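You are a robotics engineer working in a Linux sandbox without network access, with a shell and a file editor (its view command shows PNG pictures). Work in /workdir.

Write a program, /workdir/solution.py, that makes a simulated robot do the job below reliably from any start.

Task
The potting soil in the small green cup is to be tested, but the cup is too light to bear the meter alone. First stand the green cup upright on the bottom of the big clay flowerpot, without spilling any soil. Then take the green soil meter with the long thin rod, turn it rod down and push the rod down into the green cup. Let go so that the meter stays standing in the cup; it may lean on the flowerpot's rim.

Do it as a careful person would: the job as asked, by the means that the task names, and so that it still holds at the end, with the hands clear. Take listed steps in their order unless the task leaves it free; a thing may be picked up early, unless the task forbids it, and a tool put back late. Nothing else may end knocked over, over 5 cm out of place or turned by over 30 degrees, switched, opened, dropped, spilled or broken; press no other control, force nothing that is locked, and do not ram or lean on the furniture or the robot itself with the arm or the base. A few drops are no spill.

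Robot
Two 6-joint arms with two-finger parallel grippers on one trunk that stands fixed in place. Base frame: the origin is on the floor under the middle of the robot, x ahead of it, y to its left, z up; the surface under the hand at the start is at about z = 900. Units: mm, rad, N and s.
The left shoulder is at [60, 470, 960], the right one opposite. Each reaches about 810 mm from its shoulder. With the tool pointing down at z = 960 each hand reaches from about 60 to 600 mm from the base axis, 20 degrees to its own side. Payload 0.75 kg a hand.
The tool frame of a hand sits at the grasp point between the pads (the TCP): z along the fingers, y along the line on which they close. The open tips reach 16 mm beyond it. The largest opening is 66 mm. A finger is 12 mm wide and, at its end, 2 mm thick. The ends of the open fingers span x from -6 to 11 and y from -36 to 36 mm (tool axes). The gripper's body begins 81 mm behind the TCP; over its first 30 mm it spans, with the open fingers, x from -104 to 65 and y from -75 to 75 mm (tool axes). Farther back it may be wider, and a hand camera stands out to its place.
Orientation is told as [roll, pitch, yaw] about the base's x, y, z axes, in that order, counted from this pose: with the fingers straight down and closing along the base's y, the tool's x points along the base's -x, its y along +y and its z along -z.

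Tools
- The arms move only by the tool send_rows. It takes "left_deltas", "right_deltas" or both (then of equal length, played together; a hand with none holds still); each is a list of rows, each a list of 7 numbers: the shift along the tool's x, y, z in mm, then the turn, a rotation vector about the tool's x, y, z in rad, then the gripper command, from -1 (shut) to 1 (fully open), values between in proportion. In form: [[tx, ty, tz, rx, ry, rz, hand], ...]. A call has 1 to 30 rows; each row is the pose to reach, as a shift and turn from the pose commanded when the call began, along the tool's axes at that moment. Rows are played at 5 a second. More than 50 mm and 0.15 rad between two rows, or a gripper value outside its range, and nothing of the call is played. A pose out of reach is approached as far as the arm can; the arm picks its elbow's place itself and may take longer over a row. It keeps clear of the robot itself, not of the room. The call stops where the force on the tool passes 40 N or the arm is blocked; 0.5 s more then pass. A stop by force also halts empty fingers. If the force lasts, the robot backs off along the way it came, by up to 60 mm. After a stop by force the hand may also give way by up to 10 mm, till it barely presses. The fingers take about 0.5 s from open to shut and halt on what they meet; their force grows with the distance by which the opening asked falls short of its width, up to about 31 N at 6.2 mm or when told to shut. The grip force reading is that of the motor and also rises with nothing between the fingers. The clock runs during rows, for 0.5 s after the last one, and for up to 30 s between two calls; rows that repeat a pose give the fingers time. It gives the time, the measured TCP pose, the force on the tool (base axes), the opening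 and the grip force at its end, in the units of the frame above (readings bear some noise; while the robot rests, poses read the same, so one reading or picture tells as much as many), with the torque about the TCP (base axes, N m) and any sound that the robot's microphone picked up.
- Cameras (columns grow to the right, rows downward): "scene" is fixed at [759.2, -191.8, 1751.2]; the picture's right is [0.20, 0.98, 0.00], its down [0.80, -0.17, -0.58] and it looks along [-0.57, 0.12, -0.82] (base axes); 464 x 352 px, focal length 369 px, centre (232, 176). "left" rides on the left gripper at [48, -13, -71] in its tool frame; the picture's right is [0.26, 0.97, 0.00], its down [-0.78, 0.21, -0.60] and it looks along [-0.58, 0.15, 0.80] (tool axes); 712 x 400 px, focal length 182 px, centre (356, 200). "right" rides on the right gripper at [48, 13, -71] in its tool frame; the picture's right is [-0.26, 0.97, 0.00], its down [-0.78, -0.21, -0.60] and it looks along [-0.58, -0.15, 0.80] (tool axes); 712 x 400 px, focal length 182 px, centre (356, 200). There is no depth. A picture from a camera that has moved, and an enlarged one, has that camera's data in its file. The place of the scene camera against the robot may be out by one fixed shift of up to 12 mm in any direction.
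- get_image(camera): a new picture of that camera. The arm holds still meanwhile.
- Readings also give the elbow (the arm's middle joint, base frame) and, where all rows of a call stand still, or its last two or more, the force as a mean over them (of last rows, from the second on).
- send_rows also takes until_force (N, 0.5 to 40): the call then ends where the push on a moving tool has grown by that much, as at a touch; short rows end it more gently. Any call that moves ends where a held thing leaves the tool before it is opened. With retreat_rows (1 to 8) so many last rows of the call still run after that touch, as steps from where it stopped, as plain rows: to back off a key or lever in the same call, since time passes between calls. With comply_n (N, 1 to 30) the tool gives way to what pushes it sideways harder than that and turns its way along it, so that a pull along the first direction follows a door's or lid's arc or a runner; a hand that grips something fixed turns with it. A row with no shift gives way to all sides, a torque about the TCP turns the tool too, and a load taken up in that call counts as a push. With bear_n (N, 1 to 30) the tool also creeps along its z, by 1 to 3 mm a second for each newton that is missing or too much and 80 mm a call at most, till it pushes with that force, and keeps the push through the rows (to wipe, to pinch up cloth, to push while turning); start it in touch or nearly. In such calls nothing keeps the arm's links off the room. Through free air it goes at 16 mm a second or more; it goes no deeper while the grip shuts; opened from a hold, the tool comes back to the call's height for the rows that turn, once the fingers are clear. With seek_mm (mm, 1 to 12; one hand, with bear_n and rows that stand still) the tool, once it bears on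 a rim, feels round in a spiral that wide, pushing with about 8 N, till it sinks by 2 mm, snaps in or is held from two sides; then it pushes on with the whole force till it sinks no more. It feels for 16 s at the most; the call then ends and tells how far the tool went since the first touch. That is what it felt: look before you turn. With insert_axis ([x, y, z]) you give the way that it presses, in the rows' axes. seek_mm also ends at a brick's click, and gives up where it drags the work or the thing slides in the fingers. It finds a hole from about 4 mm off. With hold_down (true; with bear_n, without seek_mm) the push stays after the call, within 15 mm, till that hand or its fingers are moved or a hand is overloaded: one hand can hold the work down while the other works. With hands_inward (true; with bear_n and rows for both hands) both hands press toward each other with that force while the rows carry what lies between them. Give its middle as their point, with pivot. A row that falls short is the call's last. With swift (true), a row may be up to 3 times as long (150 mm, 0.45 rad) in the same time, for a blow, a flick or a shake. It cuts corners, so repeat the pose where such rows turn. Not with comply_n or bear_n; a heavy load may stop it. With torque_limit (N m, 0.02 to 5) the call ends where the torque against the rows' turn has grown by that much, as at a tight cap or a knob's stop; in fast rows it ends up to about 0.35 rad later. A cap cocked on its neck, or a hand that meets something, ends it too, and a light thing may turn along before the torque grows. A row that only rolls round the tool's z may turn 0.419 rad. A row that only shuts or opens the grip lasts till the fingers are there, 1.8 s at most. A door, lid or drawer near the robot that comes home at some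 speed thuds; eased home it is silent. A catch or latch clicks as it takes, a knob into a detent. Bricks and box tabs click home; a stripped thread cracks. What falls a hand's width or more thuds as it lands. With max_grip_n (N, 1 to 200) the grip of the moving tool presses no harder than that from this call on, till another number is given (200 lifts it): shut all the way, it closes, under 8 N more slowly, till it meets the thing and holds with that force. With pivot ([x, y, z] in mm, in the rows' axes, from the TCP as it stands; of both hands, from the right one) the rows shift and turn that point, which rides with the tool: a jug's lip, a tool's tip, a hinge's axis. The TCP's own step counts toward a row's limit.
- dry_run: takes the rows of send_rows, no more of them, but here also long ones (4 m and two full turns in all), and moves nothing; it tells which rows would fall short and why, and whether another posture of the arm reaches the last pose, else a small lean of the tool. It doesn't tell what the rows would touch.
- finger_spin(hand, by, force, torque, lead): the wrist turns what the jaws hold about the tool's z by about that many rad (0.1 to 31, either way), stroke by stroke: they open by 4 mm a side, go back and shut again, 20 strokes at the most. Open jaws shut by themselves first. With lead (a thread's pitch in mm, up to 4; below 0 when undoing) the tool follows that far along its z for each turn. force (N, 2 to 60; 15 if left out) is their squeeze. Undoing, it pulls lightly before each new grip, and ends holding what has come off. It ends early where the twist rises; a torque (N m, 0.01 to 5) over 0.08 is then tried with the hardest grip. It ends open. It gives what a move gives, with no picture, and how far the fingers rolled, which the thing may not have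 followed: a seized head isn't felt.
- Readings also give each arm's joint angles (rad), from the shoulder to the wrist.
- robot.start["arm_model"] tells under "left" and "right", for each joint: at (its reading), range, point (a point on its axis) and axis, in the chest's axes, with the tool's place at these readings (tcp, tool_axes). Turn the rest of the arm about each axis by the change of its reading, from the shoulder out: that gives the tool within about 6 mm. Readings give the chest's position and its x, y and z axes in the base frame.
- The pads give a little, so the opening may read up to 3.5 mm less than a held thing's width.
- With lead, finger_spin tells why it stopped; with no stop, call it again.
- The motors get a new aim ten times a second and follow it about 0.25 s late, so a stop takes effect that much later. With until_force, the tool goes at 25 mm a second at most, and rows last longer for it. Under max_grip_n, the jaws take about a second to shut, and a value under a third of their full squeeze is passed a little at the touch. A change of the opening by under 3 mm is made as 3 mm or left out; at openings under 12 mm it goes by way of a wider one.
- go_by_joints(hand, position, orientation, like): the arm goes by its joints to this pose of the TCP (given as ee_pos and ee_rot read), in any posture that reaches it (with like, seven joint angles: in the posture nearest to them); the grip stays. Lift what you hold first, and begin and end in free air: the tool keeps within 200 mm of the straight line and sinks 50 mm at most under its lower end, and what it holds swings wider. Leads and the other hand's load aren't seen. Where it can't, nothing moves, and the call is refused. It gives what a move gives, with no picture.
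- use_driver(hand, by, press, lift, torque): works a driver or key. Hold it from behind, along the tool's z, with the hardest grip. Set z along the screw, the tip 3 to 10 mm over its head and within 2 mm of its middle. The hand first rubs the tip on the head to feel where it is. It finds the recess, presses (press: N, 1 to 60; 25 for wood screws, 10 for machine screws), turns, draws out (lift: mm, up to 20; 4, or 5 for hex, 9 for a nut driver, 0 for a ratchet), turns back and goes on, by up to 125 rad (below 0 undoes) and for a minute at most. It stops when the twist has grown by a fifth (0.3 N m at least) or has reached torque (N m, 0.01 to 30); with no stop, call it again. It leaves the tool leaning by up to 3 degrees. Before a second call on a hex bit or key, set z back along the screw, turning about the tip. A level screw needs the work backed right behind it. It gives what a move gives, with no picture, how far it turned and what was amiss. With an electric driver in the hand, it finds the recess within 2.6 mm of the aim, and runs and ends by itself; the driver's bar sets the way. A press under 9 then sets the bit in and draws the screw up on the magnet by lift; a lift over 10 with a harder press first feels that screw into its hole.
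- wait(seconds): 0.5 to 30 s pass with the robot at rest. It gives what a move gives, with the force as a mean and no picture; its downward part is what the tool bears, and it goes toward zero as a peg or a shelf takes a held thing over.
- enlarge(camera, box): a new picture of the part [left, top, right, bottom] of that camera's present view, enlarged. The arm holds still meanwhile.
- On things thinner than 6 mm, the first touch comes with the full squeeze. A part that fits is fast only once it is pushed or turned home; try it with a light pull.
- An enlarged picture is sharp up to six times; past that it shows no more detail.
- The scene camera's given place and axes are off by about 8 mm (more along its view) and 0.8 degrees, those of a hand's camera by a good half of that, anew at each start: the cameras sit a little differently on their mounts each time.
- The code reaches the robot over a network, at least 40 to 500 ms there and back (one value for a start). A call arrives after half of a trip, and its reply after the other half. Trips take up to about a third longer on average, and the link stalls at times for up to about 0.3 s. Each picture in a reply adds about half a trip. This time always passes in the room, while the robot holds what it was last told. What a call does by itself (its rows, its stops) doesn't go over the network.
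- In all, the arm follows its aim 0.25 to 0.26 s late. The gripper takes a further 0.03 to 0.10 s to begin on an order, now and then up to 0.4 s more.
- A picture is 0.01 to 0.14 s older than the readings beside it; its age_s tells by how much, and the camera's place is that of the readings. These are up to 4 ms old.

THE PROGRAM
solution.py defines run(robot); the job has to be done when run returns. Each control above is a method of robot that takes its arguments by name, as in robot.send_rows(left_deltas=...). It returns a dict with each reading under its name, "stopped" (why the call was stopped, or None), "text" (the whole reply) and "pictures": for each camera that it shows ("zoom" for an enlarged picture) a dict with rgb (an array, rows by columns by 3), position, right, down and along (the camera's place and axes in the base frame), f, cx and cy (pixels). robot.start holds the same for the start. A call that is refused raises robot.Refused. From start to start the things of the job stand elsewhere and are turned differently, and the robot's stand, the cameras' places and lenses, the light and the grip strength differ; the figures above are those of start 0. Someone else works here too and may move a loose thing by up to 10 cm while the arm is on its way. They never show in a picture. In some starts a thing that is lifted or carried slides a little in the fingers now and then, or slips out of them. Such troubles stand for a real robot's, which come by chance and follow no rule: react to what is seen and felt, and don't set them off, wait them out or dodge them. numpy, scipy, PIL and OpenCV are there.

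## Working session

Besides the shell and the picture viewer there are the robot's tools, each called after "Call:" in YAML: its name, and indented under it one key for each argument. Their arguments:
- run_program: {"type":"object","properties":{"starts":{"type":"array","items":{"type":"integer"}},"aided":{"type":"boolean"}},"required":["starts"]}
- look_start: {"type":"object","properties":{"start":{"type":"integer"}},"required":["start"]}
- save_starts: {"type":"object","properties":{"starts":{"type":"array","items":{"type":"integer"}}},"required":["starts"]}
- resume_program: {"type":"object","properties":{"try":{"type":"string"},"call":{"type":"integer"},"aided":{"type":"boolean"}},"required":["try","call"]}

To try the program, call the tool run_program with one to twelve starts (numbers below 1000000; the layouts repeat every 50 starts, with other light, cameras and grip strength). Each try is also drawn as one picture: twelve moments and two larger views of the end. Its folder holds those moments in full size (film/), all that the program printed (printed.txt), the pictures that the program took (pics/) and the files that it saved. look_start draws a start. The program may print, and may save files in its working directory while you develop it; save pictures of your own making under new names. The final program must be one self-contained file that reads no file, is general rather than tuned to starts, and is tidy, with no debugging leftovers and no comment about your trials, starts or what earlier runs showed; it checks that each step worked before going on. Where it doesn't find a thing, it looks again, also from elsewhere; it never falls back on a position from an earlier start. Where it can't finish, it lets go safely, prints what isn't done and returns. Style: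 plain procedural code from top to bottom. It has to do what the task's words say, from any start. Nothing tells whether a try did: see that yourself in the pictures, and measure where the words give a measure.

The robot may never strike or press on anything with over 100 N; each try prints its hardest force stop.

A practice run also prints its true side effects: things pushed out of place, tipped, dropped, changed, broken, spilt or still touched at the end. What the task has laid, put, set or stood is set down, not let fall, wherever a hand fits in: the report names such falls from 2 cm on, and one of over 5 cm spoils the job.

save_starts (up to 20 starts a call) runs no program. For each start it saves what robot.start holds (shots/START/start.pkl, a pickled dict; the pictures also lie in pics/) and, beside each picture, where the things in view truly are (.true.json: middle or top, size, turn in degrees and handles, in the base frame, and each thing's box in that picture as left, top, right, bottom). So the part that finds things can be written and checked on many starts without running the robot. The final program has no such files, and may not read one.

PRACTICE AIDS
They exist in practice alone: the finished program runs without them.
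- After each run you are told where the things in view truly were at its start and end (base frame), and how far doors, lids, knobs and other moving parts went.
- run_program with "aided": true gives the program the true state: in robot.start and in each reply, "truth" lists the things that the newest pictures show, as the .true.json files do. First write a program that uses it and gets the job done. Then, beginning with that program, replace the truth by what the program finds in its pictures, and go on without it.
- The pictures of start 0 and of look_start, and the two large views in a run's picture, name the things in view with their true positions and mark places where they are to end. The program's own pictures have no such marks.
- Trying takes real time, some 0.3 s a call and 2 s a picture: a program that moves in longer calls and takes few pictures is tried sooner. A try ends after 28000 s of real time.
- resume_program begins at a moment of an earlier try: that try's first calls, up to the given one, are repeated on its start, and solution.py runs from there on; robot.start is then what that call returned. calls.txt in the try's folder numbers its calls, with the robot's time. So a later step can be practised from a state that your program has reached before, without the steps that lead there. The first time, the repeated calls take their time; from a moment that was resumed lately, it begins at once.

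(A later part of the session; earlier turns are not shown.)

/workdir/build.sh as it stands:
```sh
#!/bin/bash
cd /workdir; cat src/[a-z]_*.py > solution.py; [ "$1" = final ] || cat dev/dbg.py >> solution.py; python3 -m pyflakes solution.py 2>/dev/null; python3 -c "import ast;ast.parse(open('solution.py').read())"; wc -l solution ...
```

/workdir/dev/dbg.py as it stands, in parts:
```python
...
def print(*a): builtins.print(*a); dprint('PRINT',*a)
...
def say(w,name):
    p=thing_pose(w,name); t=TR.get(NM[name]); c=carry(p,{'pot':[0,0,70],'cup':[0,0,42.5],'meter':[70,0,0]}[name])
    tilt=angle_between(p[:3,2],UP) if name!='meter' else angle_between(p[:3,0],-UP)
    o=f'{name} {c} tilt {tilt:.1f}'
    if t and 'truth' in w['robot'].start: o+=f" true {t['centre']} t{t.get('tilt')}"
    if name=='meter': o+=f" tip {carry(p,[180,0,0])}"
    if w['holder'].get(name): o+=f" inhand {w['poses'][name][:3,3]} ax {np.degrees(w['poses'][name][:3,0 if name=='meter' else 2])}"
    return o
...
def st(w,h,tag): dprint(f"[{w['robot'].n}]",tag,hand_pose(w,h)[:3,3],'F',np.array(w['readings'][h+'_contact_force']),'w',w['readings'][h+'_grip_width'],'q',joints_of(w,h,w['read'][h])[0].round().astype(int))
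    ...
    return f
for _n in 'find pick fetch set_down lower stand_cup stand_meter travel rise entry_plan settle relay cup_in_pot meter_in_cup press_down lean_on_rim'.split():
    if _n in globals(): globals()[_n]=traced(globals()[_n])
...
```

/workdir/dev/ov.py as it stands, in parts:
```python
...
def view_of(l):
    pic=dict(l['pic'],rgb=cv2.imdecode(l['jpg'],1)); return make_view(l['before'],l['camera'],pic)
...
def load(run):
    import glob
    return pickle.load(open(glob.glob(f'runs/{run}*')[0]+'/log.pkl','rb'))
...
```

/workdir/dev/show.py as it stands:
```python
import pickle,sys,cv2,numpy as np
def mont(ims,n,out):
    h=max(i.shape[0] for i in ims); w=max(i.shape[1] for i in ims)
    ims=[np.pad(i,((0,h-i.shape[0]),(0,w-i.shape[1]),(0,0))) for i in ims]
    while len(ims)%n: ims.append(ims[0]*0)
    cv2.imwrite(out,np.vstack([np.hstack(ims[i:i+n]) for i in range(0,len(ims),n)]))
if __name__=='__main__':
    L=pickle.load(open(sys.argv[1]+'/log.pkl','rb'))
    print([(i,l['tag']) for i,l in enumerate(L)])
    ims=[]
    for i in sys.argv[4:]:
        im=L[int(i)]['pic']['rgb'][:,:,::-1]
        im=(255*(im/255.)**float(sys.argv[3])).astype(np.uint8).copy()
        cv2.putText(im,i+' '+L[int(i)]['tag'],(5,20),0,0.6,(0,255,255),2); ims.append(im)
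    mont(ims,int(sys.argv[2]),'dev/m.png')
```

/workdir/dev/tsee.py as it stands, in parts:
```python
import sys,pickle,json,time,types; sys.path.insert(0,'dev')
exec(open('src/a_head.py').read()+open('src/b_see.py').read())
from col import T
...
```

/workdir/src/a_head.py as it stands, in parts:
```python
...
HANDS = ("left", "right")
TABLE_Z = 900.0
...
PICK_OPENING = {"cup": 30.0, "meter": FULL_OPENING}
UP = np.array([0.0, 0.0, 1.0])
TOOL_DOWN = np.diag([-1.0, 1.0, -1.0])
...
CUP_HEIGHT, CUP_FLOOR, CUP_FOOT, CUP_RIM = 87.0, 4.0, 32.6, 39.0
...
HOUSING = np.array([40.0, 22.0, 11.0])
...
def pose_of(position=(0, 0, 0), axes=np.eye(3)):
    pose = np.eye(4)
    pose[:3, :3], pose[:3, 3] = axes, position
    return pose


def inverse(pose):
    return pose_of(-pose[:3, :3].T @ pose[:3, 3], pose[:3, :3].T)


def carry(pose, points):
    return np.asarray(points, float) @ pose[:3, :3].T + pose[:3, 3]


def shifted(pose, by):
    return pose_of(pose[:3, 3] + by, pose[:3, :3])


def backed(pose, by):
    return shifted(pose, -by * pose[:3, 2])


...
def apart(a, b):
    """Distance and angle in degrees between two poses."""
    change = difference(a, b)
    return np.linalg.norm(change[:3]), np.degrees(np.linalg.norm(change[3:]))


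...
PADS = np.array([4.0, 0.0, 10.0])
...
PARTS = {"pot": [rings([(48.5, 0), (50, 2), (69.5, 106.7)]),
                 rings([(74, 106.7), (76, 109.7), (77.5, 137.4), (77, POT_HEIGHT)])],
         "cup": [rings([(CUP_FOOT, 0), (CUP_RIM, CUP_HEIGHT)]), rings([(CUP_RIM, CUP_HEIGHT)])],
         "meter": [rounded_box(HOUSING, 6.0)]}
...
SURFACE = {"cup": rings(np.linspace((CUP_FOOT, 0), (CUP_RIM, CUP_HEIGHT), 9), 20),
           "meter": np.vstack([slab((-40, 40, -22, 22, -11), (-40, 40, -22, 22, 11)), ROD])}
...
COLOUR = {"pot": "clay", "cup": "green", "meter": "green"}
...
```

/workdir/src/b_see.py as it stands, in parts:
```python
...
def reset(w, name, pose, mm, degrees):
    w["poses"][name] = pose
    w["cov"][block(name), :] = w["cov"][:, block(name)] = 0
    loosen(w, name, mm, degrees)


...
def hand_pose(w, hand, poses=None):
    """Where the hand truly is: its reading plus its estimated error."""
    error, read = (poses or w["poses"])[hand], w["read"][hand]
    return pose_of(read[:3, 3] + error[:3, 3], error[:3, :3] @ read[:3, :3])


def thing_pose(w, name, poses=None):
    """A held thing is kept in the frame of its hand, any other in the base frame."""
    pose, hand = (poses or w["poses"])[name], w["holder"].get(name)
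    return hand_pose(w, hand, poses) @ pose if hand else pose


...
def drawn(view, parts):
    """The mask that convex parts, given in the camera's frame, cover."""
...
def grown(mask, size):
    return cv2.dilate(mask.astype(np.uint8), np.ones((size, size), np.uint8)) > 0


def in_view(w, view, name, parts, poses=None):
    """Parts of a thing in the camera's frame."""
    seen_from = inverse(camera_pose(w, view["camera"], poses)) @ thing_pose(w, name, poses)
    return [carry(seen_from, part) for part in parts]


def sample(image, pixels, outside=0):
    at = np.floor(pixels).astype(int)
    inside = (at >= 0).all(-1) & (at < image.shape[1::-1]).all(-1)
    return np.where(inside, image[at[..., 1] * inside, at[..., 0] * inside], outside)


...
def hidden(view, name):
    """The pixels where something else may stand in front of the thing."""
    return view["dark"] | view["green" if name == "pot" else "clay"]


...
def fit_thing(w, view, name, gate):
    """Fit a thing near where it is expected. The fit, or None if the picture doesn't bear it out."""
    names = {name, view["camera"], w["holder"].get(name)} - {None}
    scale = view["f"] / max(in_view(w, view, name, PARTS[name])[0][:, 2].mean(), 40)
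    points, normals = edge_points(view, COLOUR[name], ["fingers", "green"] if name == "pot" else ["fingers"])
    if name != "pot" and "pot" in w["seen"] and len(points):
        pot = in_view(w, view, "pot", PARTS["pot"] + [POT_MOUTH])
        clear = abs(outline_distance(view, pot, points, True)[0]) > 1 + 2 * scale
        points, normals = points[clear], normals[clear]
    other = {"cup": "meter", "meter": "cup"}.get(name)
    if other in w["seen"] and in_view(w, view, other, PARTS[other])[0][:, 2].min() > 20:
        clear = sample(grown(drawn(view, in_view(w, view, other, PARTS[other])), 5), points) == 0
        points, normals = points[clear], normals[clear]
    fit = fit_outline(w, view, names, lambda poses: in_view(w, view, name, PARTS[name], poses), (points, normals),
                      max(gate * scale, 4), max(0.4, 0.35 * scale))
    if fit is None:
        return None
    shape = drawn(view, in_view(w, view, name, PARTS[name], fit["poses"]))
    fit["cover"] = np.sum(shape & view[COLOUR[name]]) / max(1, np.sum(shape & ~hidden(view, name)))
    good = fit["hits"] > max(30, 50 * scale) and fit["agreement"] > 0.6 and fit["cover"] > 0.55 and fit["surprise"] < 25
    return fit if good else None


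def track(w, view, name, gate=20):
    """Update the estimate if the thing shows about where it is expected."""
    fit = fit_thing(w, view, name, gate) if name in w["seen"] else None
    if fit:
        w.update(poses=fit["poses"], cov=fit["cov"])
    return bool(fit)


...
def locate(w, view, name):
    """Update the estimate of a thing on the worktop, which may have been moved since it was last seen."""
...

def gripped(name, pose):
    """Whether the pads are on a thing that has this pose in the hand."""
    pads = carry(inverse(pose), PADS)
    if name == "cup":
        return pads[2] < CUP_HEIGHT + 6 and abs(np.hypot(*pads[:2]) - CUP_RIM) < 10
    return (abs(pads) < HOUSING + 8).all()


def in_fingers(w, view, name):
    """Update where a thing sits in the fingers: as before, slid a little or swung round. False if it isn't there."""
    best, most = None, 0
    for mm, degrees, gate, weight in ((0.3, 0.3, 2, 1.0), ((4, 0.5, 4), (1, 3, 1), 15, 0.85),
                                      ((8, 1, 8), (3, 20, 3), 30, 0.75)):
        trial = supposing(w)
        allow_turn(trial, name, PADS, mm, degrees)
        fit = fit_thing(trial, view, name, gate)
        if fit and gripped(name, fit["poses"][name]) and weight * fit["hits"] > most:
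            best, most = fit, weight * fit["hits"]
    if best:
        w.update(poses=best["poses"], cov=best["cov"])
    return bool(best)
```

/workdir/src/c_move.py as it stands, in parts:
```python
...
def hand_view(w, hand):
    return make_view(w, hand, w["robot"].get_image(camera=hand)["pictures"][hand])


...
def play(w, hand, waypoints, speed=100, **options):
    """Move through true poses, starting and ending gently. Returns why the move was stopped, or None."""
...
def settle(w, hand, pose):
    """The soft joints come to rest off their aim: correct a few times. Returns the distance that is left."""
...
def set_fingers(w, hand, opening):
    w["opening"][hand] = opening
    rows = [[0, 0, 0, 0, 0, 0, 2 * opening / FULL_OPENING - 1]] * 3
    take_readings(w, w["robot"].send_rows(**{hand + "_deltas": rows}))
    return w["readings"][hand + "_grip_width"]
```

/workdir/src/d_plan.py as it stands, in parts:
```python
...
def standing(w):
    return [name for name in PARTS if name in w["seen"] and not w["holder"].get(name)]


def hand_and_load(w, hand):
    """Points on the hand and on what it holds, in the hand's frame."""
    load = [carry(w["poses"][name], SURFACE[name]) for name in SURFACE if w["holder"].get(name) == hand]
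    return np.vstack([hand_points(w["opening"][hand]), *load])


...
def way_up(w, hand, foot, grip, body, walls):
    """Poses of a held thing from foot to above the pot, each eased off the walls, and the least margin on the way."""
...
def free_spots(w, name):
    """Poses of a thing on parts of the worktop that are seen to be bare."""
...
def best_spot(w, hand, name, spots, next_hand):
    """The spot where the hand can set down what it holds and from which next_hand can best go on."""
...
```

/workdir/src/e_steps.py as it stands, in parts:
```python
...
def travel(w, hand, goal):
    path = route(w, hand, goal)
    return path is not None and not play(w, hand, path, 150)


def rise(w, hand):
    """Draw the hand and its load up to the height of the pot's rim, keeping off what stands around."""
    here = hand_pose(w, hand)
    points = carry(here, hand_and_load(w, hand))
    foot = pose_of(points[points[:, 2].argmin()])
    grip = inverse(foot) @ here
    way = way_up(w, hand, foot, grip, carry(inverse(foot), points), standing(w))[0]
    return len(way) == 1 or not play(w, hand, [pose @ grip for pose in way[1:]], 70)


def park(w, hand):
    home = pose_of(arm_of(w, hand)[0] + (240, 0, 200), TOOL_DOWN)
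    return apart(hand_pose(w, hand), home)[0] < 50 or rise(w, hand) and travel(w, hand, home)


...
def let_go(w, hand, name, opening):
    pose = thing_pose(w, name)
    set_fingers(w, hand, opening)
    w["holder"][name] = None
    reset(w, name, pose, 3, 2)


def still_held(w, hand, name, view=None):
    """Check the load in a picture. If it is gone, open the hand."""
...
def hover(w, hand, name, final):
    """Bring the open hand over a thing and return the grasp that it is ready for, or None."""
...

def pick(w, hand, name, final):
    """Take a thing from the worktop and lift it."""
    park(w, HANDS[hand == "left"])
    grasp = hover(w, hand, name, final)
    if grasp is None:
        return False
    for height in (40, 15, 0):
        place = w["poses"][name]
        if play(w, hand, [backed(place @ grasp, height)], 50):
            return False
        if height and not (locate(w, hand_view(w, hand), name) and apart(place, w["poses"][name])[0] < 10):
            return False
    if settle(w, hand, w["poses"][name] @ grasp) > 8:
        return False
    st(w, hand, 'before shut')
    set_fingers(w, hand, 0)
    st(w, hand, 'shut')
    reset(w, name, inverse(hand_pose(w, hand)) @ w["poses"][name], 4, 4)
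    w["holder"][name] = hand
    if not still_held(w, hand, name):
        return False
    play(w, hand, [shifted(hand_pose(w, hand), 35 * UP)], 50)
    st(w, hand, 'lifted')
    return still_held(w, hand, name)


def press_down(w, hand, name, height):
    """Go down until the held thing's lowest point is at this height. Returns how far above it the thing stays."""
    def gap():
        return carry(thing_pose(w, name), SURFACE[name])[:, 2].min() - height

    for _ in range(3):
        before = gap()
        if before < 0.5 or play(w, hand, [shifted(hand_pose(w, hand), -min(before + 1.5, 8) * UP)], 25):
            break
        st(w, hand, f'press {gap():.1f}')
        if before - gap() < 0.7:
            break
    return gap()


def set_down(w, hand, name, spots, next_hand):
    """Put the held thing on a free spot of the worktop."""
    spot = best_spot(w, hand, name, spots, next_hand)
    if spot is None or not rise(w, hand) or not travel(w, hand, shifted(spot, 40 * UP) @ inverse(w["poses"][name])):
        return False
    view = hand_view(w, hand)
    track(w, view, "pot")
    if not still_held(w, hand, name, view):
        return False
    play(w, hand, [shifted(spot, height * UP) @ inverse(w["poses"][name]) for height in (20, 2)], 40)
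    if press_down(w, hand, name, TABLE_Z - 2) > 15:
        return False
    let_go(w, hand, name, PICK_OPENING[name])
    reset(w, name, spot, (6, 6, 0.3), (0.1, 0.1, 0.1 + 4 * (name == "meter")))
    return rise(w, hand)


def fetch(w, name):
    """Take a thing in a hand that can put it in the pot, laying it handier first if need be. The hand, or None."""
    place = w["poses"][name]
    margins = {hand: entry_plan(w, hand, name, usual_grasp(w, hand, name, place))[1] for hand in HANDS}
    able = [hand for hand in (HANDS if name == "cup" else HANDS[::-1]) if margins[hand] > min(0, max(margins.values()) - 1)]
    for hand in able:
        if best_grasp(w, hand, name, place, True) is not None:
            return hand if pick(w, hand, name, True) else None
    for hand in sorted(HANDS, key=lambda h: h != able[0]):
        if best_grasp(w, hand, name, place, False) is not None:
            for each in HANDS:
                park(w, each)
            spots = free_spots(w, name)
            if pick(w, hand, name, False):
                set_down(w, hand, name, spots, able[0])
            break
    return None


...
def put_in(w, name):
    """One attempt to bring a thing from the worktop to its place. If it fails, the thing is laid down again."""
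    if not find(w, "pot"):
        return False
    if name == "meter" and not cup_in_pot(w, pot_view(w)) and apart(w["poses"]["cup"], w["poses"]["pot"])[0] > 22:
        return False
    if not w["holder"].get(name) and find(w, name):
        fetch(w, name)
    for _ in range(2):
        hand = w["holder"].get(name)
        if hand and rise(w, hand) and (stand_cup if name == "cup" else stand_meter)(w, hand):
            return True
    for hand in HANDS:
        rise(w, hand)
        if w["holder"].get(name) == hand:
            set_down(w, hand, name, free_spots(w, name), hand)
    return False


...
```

View /workdir/dev/m.png

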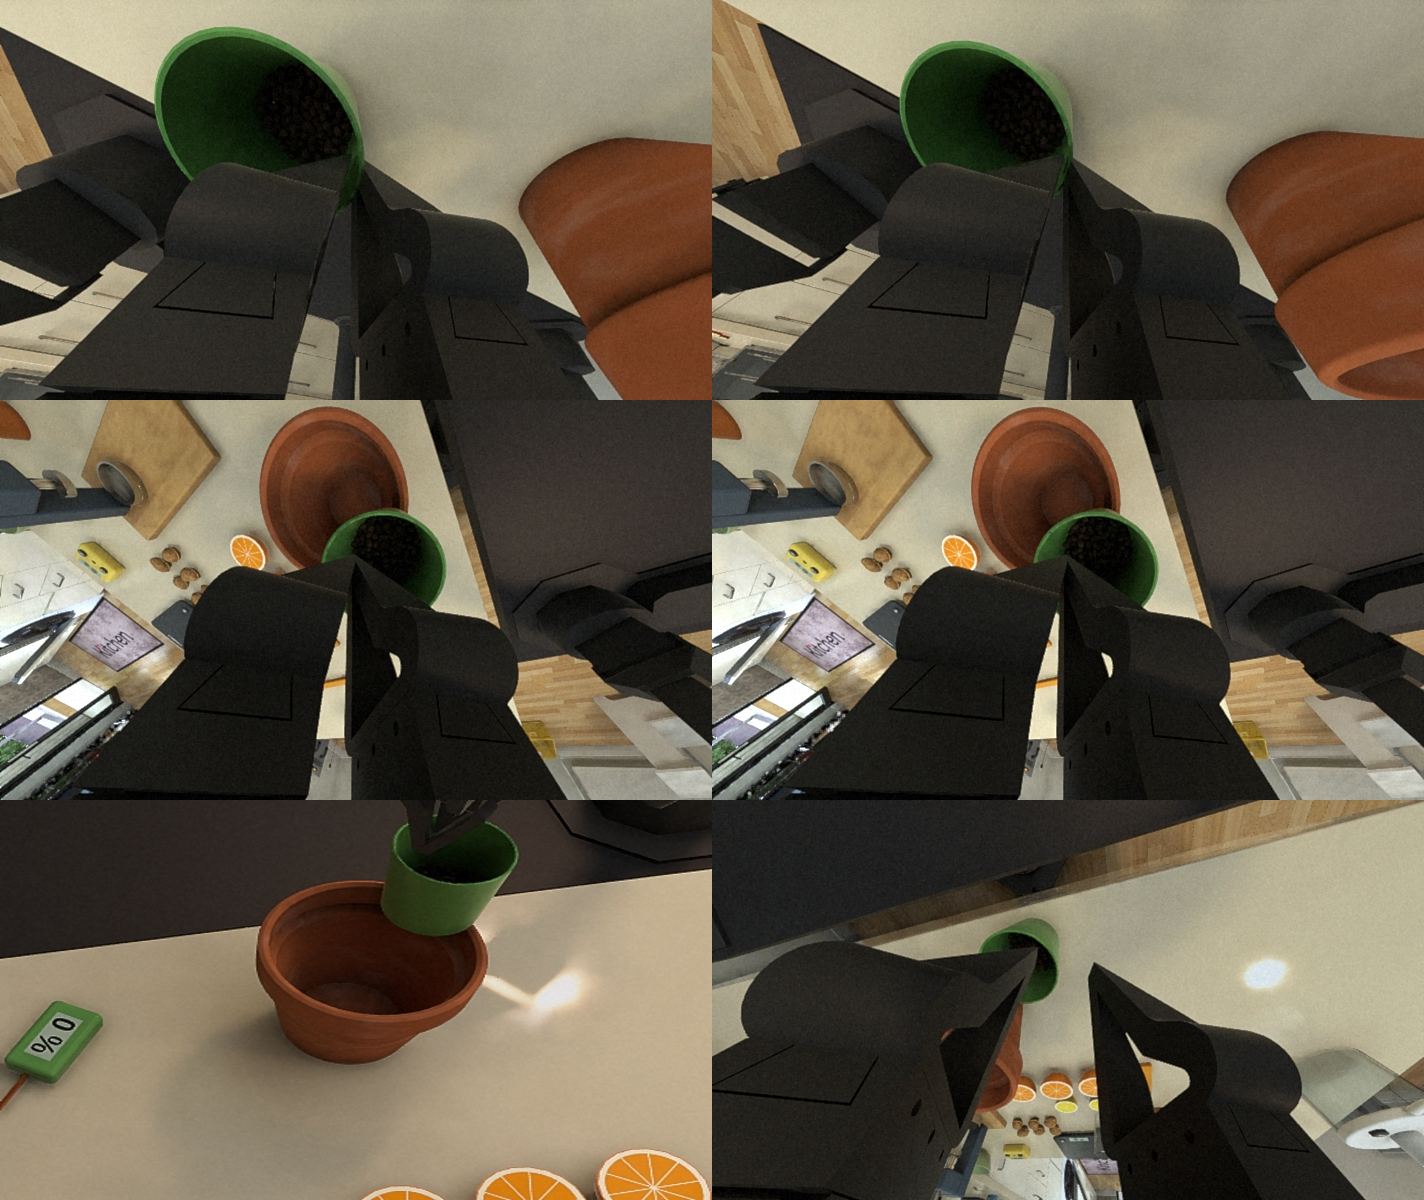

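```bash
cd /workdir; python3 - <<'EOF'
import re
p='src/e_steps.py'; s=open(p).read()

s=s.replace('''def rise(w, hand):
    """Draw the hand and its load up to the height of the pot's rim, keeping off what stands around."""
    here = hand_pose(w, hand)
    points = carry(here, hand_and_load(w, hand))
    foot = pose_of(points[points[:, 2].argmin()])
    grip = inverse(foot) @ here
    way = way_up(w, hand, foot, grip, carry(inverse(foot), points), standing(w))[0]
    return len(way) == 1 or not play(w, hand, [pose @ grip for pose in way[1:]], 70)
''','''def way_out(w, hand):
    """Poses that bring the hand and its load up to the height of the pot's rim, keeping off what stands around."""
    here = hand_pose(w, hand)
    points = carry(here, hand_and_load(w, hand))
    foot = pose_of(points[points[:, 2].argmin()])
    grip = inverse(foot) @ here
    return [pose @ grip for pose in way_up(w, hand, foot, grip, carry(inverse(foot), points), standing(w))[0][1:]]


def rise(w, hand):
    way = way_out(w, hand)
    return not way or not play(w, hand, way, 70)
''')

a=s.index('def pick(w'); b=s.index('def fetch(')
s=s[:a]+'''def press_down(w, hand, name, height):
    """Go down until the held thing's lowest point is at this height. Returns how far above it the thing stays."""
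    def gap():
        return carry(thing_pose(w, name), SURFACE[name])[:, 2].min() - height

    for _ in range(5):
        before = gap()
        if before < 0.5 or play(w, hand, [shifted(hand_pose(w, hand), -min(before + 1.5, 8) * UP)], 25):
            break
        st(w, hand, f'press {gap():.1f}')
        if before - gap() < 0.7:
            break
    return gap()


def set_down(w, hand, name, spot):
    """Lower the held thing onto a spot of the worktop right below it, and let go."""
    play(w, hand, [shifted(spot, height * UP) @ inverse(w["poses"][name]) for height in (15, 2)], 40)
    if still_held(w, hand, name) and press_down(w, hand, name, TABLE_Z - 2) < 15:
        let_go(w, hand, name, PICK_OPENING[name])
        reset(w, name, spot, (6, 6, 0.3), (0.1, 0.1, 0.1 + 4 * (name == "meter")))
    rise(w, hand)


def lay_aside(w, hand, name, spots, next_hand):
    """Carry the held thing to a free spot of the worktop and set it down."""
    spot = best_spot(w, hand, name, spots, next_hand)
    if spot is not None and rise(w, hand) and travel(w, hand, shifted(spot, 40 * UP) @ inverse(w["poses"][name])):
        view = hand_view(w, hand)
        track(w, view, "pot")
        if still_held(w, hand, name, view):
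            set_down(w, hand, name, spot)


def lift(w, hand, name, place):
    """Lift what was just gripped. If it slides toward the fingertips, put it back in its place."""
    way = way_out(w, hand)
    for first, last in ((0, 4), (4, len(way))):
        play(w, hand, way[first:last], 80 if first else 50)
        st(w, hand, 'lifted')
        if not still_held(w, hand, name):
            return False
        if grip_depth(name, w["poses"][name]) < FIRM_DEPTH[name]:
            if first:
                play(w, hand, way[first:last][::-1], 80)
            set_down(w, hand, name, place)
            return False
    return True


def pick(w, hand, name, final):
    """Take a thing from the worktop and lift it."""
    park(w, HANDS[hand == "left"])
    grasp = hover(w, hand, name, final)
    if grasp is None:
        return False
    for height in (40, 15, 0):
        place = w["poses"][name]
        if play(w, hand, [backed(place @ grasp, height)], 50):
            return False
        if height and not (locate(w, hand_view(w, hand), name) and apart(place, w["poses"][name])[0] < 10):
            return False
    if settle(w, hand, place @ grasp) > 8:
        return False
    st(w, hand, 'before shut')
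    set_fingers(w, hand, 0)
    st(w, hand, 'shut')
    reset(w, name, inverse(hand_pose(w, hand)) @ place, 4, 4)
    w["holder"][name] = hand
    return still_held(w, hand, name) and lift(w, hand, name, place)


'''+s[b:]
s=s.replace("set_down(w, hand, name, spots, able[0])","lay_aside(w, hand, name, spots, able[0])")
s=s.replace("set_down(w, hand, name, free_spots(w, name), hand)","lay_aside(w, hand, name, free_spots(w, name), hand)")
s=s.replace('''    for _ in range(2):
        hand = w["holder"].get(name)
        if hand and rise(w, hand) and (stand_cup if name == "cup" else stand_meter)(w, hand):
            return True
    for hand in HANDS:
        rise(w, hand)
''','''    for _ in range(2):
        hand = w["holder"].get(name)
        if hand and (stand_cup if name == "cup" else stand_meter)(w, hand):
            return True
        if hand and w["holder"].get(name) and still_held(w, hand, name):
            rise(w, hand)
    for hand in HANDS:
        rise(w, hand)
''')
open(p,'w').write(s)

p='src/b_see.py'; s=open(p).read()
a=s.index('def gripped('); b=s.index('def in_fingers(')
s=s[:a]+'''def grip_depth(name, pose):
    """How far the pads are within the edges of a thing that has this pose in the hand; below 0 they are off it."""
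    pads = carry(inverse(pose), PADS)
    if name == "cup":
        return min(CUP_HEIGHT - pads[2], 22 - 3 * abs(np.hypot(*pads[:2]) - CUP_RIM + 2))
    return min((HOUSING - abs(pads))[:2].min(), HOUSING[2] - pads[2])


'''+s[b:]
s=s.replace('gripped(name, fit["poses"][name]) and','grip_depth(name, fit["poses"][name]) > -7 and')
open(p,'w').write(s)
p='src/a_head.py'; s=open(p).read()
s=s.replace('UP = np.array([0.0, 0.0, 1.0])','FIRM_DEPTH = {"cup": 9.0, "meter": 4.0}\nUP = np.array([0.0, 0.0, 1.0])')
open(p,'w').write(s)
p='dev/dbg.py'; s=open(p).read()
s=s.replace("fetch set_down lower","fetch set_down lay_aside lift lower")
s=s.replace('''ax {np.degrees(w['poses'][name][:3,0 if name=='meter' else 2])}"''','''ax {np.degrees(w['poses'][name][:3,0 if name=='meter' else 2])} depth {grip_depth(name,w['poses'][name]):.1f}"''')
open(p,'w').write(s)
EOF
./build.sh; cat dev/refit.py; cat dev/tsee.py
```

```text
1258 solution.py
import sys; sys.path.insert(0,'dev')
from ov import *
np.set_printoptions(precision=1,suppress=True,linewidth=200)
# usage: refit run cols name n...
L=load(sys.argv[1]); name=sys.argv[3]; ims=[]
for n in sys.argv[4:]:
  for l in L:
    if str(l['n'])!=n and str(l['n'])+l['camera'][0]!=n: continue
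    w=dict(l['before']); w['poses']=dict(w['poses']); w['cov']=w['cov'].copy(); v=view_of(l)
    for nm in name.split(','):
        f=fit_thing(w,v,nm,20)
        print(n,nm,None if f is None else {k:round(float(f[k]),2) for k in('surprise','hits','agreement','cover')})
        if f: w.update(poses=f['poses'],cov=f['cov']); print('   ',thing_pose(w,nm)[:3,3],np.degrees(thing_pose(w,nm)[:3,2]),w['poses'][nm][:3,3])
    l['after']=w; ims.append(overlay(l))
mont(ims,int(sys.argv[2]),'dev/m.png')
import sys,pickle,json,time,types; sys.path.insert(0,'dev')
exec(open('src/a_head.py').read()+open('src/b_see.py').read())
from col import T
np.set_printoptions(precision=1,suppress=True,linewidth=200)
NM={'pot':'clay plant pot','cup':'soil cup','meter':'soil moisture meter'}
X=pickle.load(open('dev/mount.pkl','rb'))
def tpose(t,n):
    y=t['yaw']; c=np.array(t['centre'])
    return c[:2]-(70*heading(y)[:2] if n=='meter' else 0),y
for s in (map(int,sys.argv[1:]) if len(sys.argv)>1 else range(40)):
    d=pickle.load(open(f'shots/{s}/start.pkl','rb')); t=T(s); t0=time.time()
    w=new_world(types.SimpleNamespace(start=d)); V={c:make_view(w,c,p) for c,p in d['pictures'].items()}
    o=f'{s} '
    for h in HANDS:
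        m0=w['poses'][h+' camera']; ok=calibrate_camera(w,V[h]); o+=f"{h[0]}:{int(ok)} {np.linalg.norm(difference(m0,w['poses'][h+' camera'])[:3]-X[s+40*(h=='right')][:3]):.1f} "
    for c in('scene','left','right'):
        o+=' '+c[0]+':'+''.join(n[0] if (locate if c=='scene' else track)(w,V[c],n) else '-' for n in PARTS)
    for n in PARTS:
        p,y=tpose(t[NM[n]],n); o+=f" {w['poses'][n][:2,3]-p}"
    o+=f" yaw {(bearing(w['poses']['meter'][:3,0])-y+180)%360-180:.1f} errL {np.degrees(rotation_vector(w['poses']['left'][:3,:3]))} {w['poses']['left'][:3,3]} {time.time()-t0:.1f}s"
    print(' '.join(o.split()))
```

```bash
cd /workdir; cat dev/ov.py; python3 - <<'EOF'
p='src/b_see.py'; s=open(p).read()
s=s.replace('''    other = {"cup": "meter", "meter": "cup"}.get(name)
    if other in w["seen"] and in_view(w, view, other, PARTS[other])[0][:, 2].min() > 20:
        clear = sample(grown(drawn(view, in_view(w, view, other, PARTS[other])), 5), points) == 0
        points, normals = points[clear], normals[clear]
''','''    other, own = {"cup": "meter", "meter": "cup"}.get(name), np.ones_like(view["dark"])
    if other in w["seen"] and in_view(w, view, other, PARTS[other])[0][:, 2].min() > 20:
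        own = ~grown(drawn(view, in_view(w, view, other, PARTS[other])), 5)
        points, normals = points[sample(own, points) > 0], normals[sample(own, points) > 0]
''')
s=s.replace('''    good = fit["hits"]''','''    around = grown(shape, 5 + 2 * int(5 * scale)) & ~grown(shape, 3 + 2 * int(1.5 * scale)) & own
    fit["leak"] = np.sum(around & view[COLOUR[name]]) / max(1, np.sum(around))
    good = fit["hits"]''')
open(p,'w').write(s)
EOF
cat > dev/leak.py <<'EOF'
import sys,glob; sys.path.insert(0,'dev')
from ov import *
import ov
for run in sys.argv[1:]:
    L=load(run); out=[]
    for l in L:
        if 'after' not in l: continue
        v=view_of(l)
        for nm in PARTS:
            w=dict(l['after']); w['poses']=dict(w['poses']); w['cov']=w['cov'].copy()
            if nm not in w['seen']: continue
            f=fit_thing(w,v,nm,6)
            if f and f['leak']>0.06: out.append(f"{l['n']}{l['camera'][0]}-{nm}:{f['leak']:.2f}")
    print(run,' '.join(out))
EOF
python3 dev/leak.py 009_start0 009_start9 009_start38
```

```text
import sys,pickle,os; sys.path.insert(0,'dev')
exec(open('src/a_head.py').read()+open('src/b_see.py').read())
from show import mont
def view_of(l):
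    pic=dict(l['pic'],rgb=cv2.imdecode(l['jpg'],1)); return make_view(l['before'],l['camera'],pic)
def overlay(l,key='after'):
    v=view_of(l); w=l.get(key,l['before']); im=(255*(v['rgb'][:,:,::-1]/255.)**.7).astype('u1').copy()
    for n,col in(('pot',(255,255,0)),('cup',(0,255,255)),('meter',(255,0,255))):
        if n not in w['seen']: continue
        T=inverse(camera_pose(w,l['camera']))@thing_pose(w,n)
        for p in PARTS[n]+([ROD] if n=='meter' else []):
            q=carry(T,p)
            if q[:,2].min()<5: continue
            cv2.polylines(im,[np.round(cv2.convexHull(np.clip(project(v,q)-.5,-5000,5000).astype('f4'))*16).astype('i4')],True,col,1,cv2.LINE_AA,4)
    cv2.putText(im,f"{l['n']} {l['camera']}",(5,18),0,.6,(0,0,255),2)
    return im
def load(run):
    import glob
    return pickle.load(open(glob.glob(f'runs/{run}*')[0]+'/log.pkl','rb'))
if __name__=='__main__':
    L=load(sys.argv[1]); print([(l['n'],l['camera'][0]) for l in L])
    ims=[overlay(l) for n in sys.argv[3:] for l in L if str(l['n'])==n or str(l['n'])+l['camera'][0]==n]
    if ims: mont(ims,int(sys.argv[2]),'dev/m.png')
009_start0 24s-cup:0.39
009_start9 
009_start38 
```

```bash
cd /workdir; python3 - <<'EOF'
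p='src/b_see.py'; s=open(p).read()
a=s.index('    fit["cover"] = '); b=s.index('def track(')
s=s[:a]+'''    around = grown(shape, 5 + 2 * int(5 * scale)) & ~grown(shape, 3 + 2 * int(1.5 * scale)) & own
    fit["cover"] = np.sum(shape & view[COLOUR[name]]) / max(1, np.sum(shape & ~hidden(view, name)))
    fit["leak"] = np.sum(around & view[COLOUR[name]]) / max(1, np.sum(around))
    sharp = fit["hits"] > max(30, 50 * scale) and fit["agreement"] > 0.6
    return fit if sharp and fit["cover"] > 0.55 and fit["leak"] < 0.22 and fit["surprise"] < 25 else None


'''+s[b:]
open(p,'w').write(s)
EOF
./build.sh; python3 dev/tsee.py | cut -c1-110
```

```text
1260 solution.py
0 l:1 0.3 r:1 1.2 s:pcm l:pc- r:--- [-8. 1.3] [-3.6 2.9] [-10.7 1.2] yaw -1.2 errL [ 1.8 -3.9 -0.8] [-3. -0.5 
1 l:1 0.7 r:1 0.8 s:pcm l:pc- r:p-m [ 0.6 -3.3] [ 0.5 -2.8] [-2.2 -3.6] yaw -0.3 errL [-0.5 1. -0.4] [ 1.1 -2.
2 l:1 0.9 r:1 1.1 s:pcm l:pc- r:p-m [-2.3 0.8] [0.4 0.7] [-6.2 1.3] yaw -0.3 errL [-1.3 0. 1. ] [1.5 2.5 1.3] 
3 l:1 0.5 r:1 1.1 s:pcm l:pcm r:--m [-2.7 -2.5] [-2.1 -2.3] [-3.1 -2.9] yaw 0.3 errL [ 3.2 -1.6 1. ] [ 3.2 -0.
4 l:1 0.8 r:1 2.6 s:pcm l:pc- r:pcm [-2.8 5.8] [-1.3 5.4] [-4.2 4.5] yaw -1.0 errL [-0.5 -2.1 0.3] [ 0.1 -1.4 
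5 l:1 0.6 r:1 1.7 s:pcm l:pcm r:p-m [-3.7 3.5] [-4.3 3.2] [-3.7 3.2] yaw 0.9 errL [ 1.8 0.6 -1.6] [0.3 6.7 0.3
6 l:1 0.4 r:1 1.6 s:pcm l:pc- r:p-- [-3.5 -0.1] [-5.5 -0.1] [-1.3 -0.5] yaw 0.2 errL [ 2.9 -0.3 -0.5] [0.7 6.8
7 l:1 0.6 r:1 1.3 s:pcm l:pc- r:pcm [-1.1 -1.7] [-2.1 -3.9] [-0.7 -2.1] yaw 0.4 errL [ 3. -0.6 -1.4] [ 5.1 3.1
8 l:1 0.7 r:1 1.7 s:pcm l:pc- r:pcm [-0.9 -3.7] [-1. -3.8] [-1.1 -4.8] yaw 0.1 errL [ 2.7 -0. 0. ] [ 2.8 -1.3 
9 l:1 2.1 r:1 2.5 s:pcm l:pc- r:p-m [ 0. -4.3] [ 0.1 -4.1] [ 3.3 -4.6] yaw 0.4 errL [-1.3 2.6 -0.1] [ 1.8 -4.5
10 l:1 30.9 r:1 1.1 s:pcm l:pc- r:pcm [-5.1 -1.9] [-4.7 -1.6] [-7.2 -1.3] yaw -0.4 errL [ 2.7 -0.8 -2. ] [1.1 
11 l:1 0.4 r:1 0.9 s:pcm l:pc- r:pcm [-0.8 4.8] [3.8 4.2] [-4.3 3.9] yaw -0.9 errL [-1.1 -0.8 5.4] [ 0.1 -1.1 
12 l:1 0.3 r:1 1.2 s:pcm l:-c- r:--- [-0. 0.1] [-1.1 -2.7] [4.1 1.2] yaw 178.2 errL [-0.4 1.3 0.3] [ 1.2 2.8 -
13 l:1 1.1 r:1 1.5 s:pcm l:pcm r:--- [2.7 3.1] [2.6 3.2] [3.3 3.7] yaw 0.2 errL [-1.1 -0.5 2.5] [ 1.3 -1.4 3.8
14 l:1 0.4 r:1 1.1 s:pcm l:pc- r:pcm [-1. -3.2] [-2.7 -1.7] [ 0.5 -1.6] yaw 1.0 errL [ 4.5 -1.1 -1. ] [3.7 0.2
15 l:1 0.7 r:1 1.2 s:pcm l:-cm r:pcm [-3.6 -4.6] [-2.3 -4.3] [-5.5 -5.7] yaw -0.7 errL [ 1.8 2.3 -1.3] [0. 2.8
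16 l:1 0.3 r:1 0.8 s:pcm l:pc- r:p-m [-0.1 -1.3] [ 1.5 -2.4] [ 0.2 -2.1] yaw 0.4 errL [-2. 4. 0.3] [0.3 1.6 4.
17 l:1 0.1 r:1 2.0 s:pcm l:pc- r:pcm [1.4 0.5] [-1.3 -0.5] [ 5.3 -0.1] yaw 0.9 errL [-1.5 -0.8 1.3] [-1.4 -6.1
18 l:1 0.4 r:1 0.9 s:pcm l:pc- r:pcm [-2.1 0.4] [-1.4 -0.1] [-2.9 0.7] yaw 0.1 errL [-0.4 1.4 -1.5] [-1.2 0.4 
19 l:1 0.6 r:1 2.0 s:pcm l:pc- r:--- [-5.8 3.2] [-3.2 6.3] [-5.5 1.4] yaw 179.1 errL [-1.8 0. -1.1] [-1.6 4.5 
20 l:1 0.3 r:1 1.2 s:pcm l:pc- r:pcm [-1.1 2.8] [-2.6 1. ] [0.4 2.7] yaw 0.7 errL [ 4.5 -6.3 -1.9] [ 0.7 -5.6 
21 l:1 0.3 r:1 3.0 s:pcm l:pc- r:--- [-6.9 -3.5] [-5.7 -2.3] [-8.3 -6.3] yaw 1.0 errL [ 0.8 1.6 -2.6] [-2.9 0.
22 l:1 0.6 r:1 1.9 s:pcm l:pc- r:--m [-3.7 -0.4] [-3.3 1.1] [-5.7 -2.8] yaw -0.5 errL [-0.8 -0.2 -0.3] [-0. 0.
23 l:1 0.0 r:1 1.7 s:pcm l:pc- r:--- [-1.8 5.5] [-1.6 5.3] [-2. 5.5] yaw -0.2 errL [ 0.4 -2.1 1.8] [0.3 0.6 3.
24 l:1 0.2 r:1 5.3 s:pcm l:pcm r:pcm [-0.8 1.2] [-0.5 1.5] [-2.7 0.8] yaw -0.0 errL [-0.8 3. -2.9] [-0.2 2.7 2
25 l:1 0.2 r:1 3.1 s:pcm l:pc- r:pcm [-2.8 9.8] [-2.3 8.7] [-3.8 10. ] yaw -0.2 errL [-0.3 -2.9 -0.5] [-1.1 3.
26 l:1 1.1 r:1 1.2 s:pcm l:pc- r:--m [-0.3 -3.4] [-1.9 -3.9] [ 3. -1.] yaw 0.9 errL [ 0.4 -0.1 2. ] [-0.2 -4. 
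27 l:1 0.5 r:1 1.8 s:pcm l:pc- r:pcm [-3. -4.1] [-5.1 -2.9] [ 0.1 -3.8] yaw 0.2 errL [ 0.9 0.5 -1.2] [0.9 2.7 
28 l:1 0.4 r:1 1.4 s:pcm l:pc- r:pcm [-1.6 -1.8] [-2.9 -3.8] [ 0.1 -1.5] yaw 0.2 errL [1.2 2.6 0.1] [-1.4 0.9 
29 l:1 0.6 r:1 1.2 s:pcm l:pcm r:--- [ 0.5 -2.3] [ 0.1 -0.8] [-0.2 -3.7] yaw 0.2 errL [-1.7 2.2 -1.9] [-0.1 -0
30 l:1 0.4 r:1 1.5 s:pcm l:pc- r:pcm [-1.7 3.7] [-2.2 3.3] [-1.6 3.4] yaw -0.4 errL [-2.5 1.6 -0.8] [-2.1 3.1 
31 l:1 0.3 r:1 1.3 s:pcm l:pc- r:p-m [-0.6 -4.5] [-0.9 -1.2] [-0.2 -5.5] yaw -0.6 errL [ 4.5 -4. 1.4] [3.2 3.4
32 l:1 0.4 r:1 1.2 s:pcm l:pc- r:--m [-2.7 0.7] [-2.8 1.1] [-1.2 0.8] yaw 0.6 errL [ 3.2 -2.3 -0.7] [-0.3 1.3 
33 l:1 0.3 r:1 1.7 s:pcm l:pc- r:pcm [-2.8 -5.9] [-3.4 -6. ] [-3.2 -5.7] yaw 0.3 errL [ 3.2 -1.6 -0.1] [ 5. -1
34 l:1 0.3 r:1 1.6 s:pcm l:pc- r:p-m [1.1 2.1] [2.7 1.3] [1.3 2. ] yaw -0.1 errL [-1.2 -0.7 -1.9] [ 0.1 -2.3 1
35 l:1 0.3 r:1 2.1 s:pcm l:pc- r:--- [-2.8 2. ] [-2.9 1.7] [0.6 3.1] yaw 0.1 errL [ 2.7 -2.3 4.5] [1.7 2.4 2. 
36 l:1 0.5 r:1 1.6 s:pcm l:pc- r:--m [-5. 0.4] [-2.6 0.2] [-3.8 0.2] yaw -0.0 errL [ 2.2 -2.9 1.7] [ 0.9 -4. 1
37 l:1 0.3 r:1 1.1 s:pcm l:pcm r:p-m [1.7 2.3] [-0.3 2. ] [4.5 3.7] yaw 0.2 errL [-3.2 0.7 -4.2] [-4. -4.5 0.8
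38 l:1 0.1 r:1 1.7 s:pcm l:pc- r:pcm [-1.3 -1.2] [-1.5 -1.2] [-1.5 -1.7] yaw 0.0 errL [-1.1 0.5 0.7] [-1.6 -3.
39 l:1 1.0 r:1 1.2 s:pcm l:-cm r:pcm [ 4.5 -0. ] [ 3.5 -0.2] [4.8 0.2] yaw -0.3 errL [-1.4 -1.8 5. ] [-0.2 -8.
```

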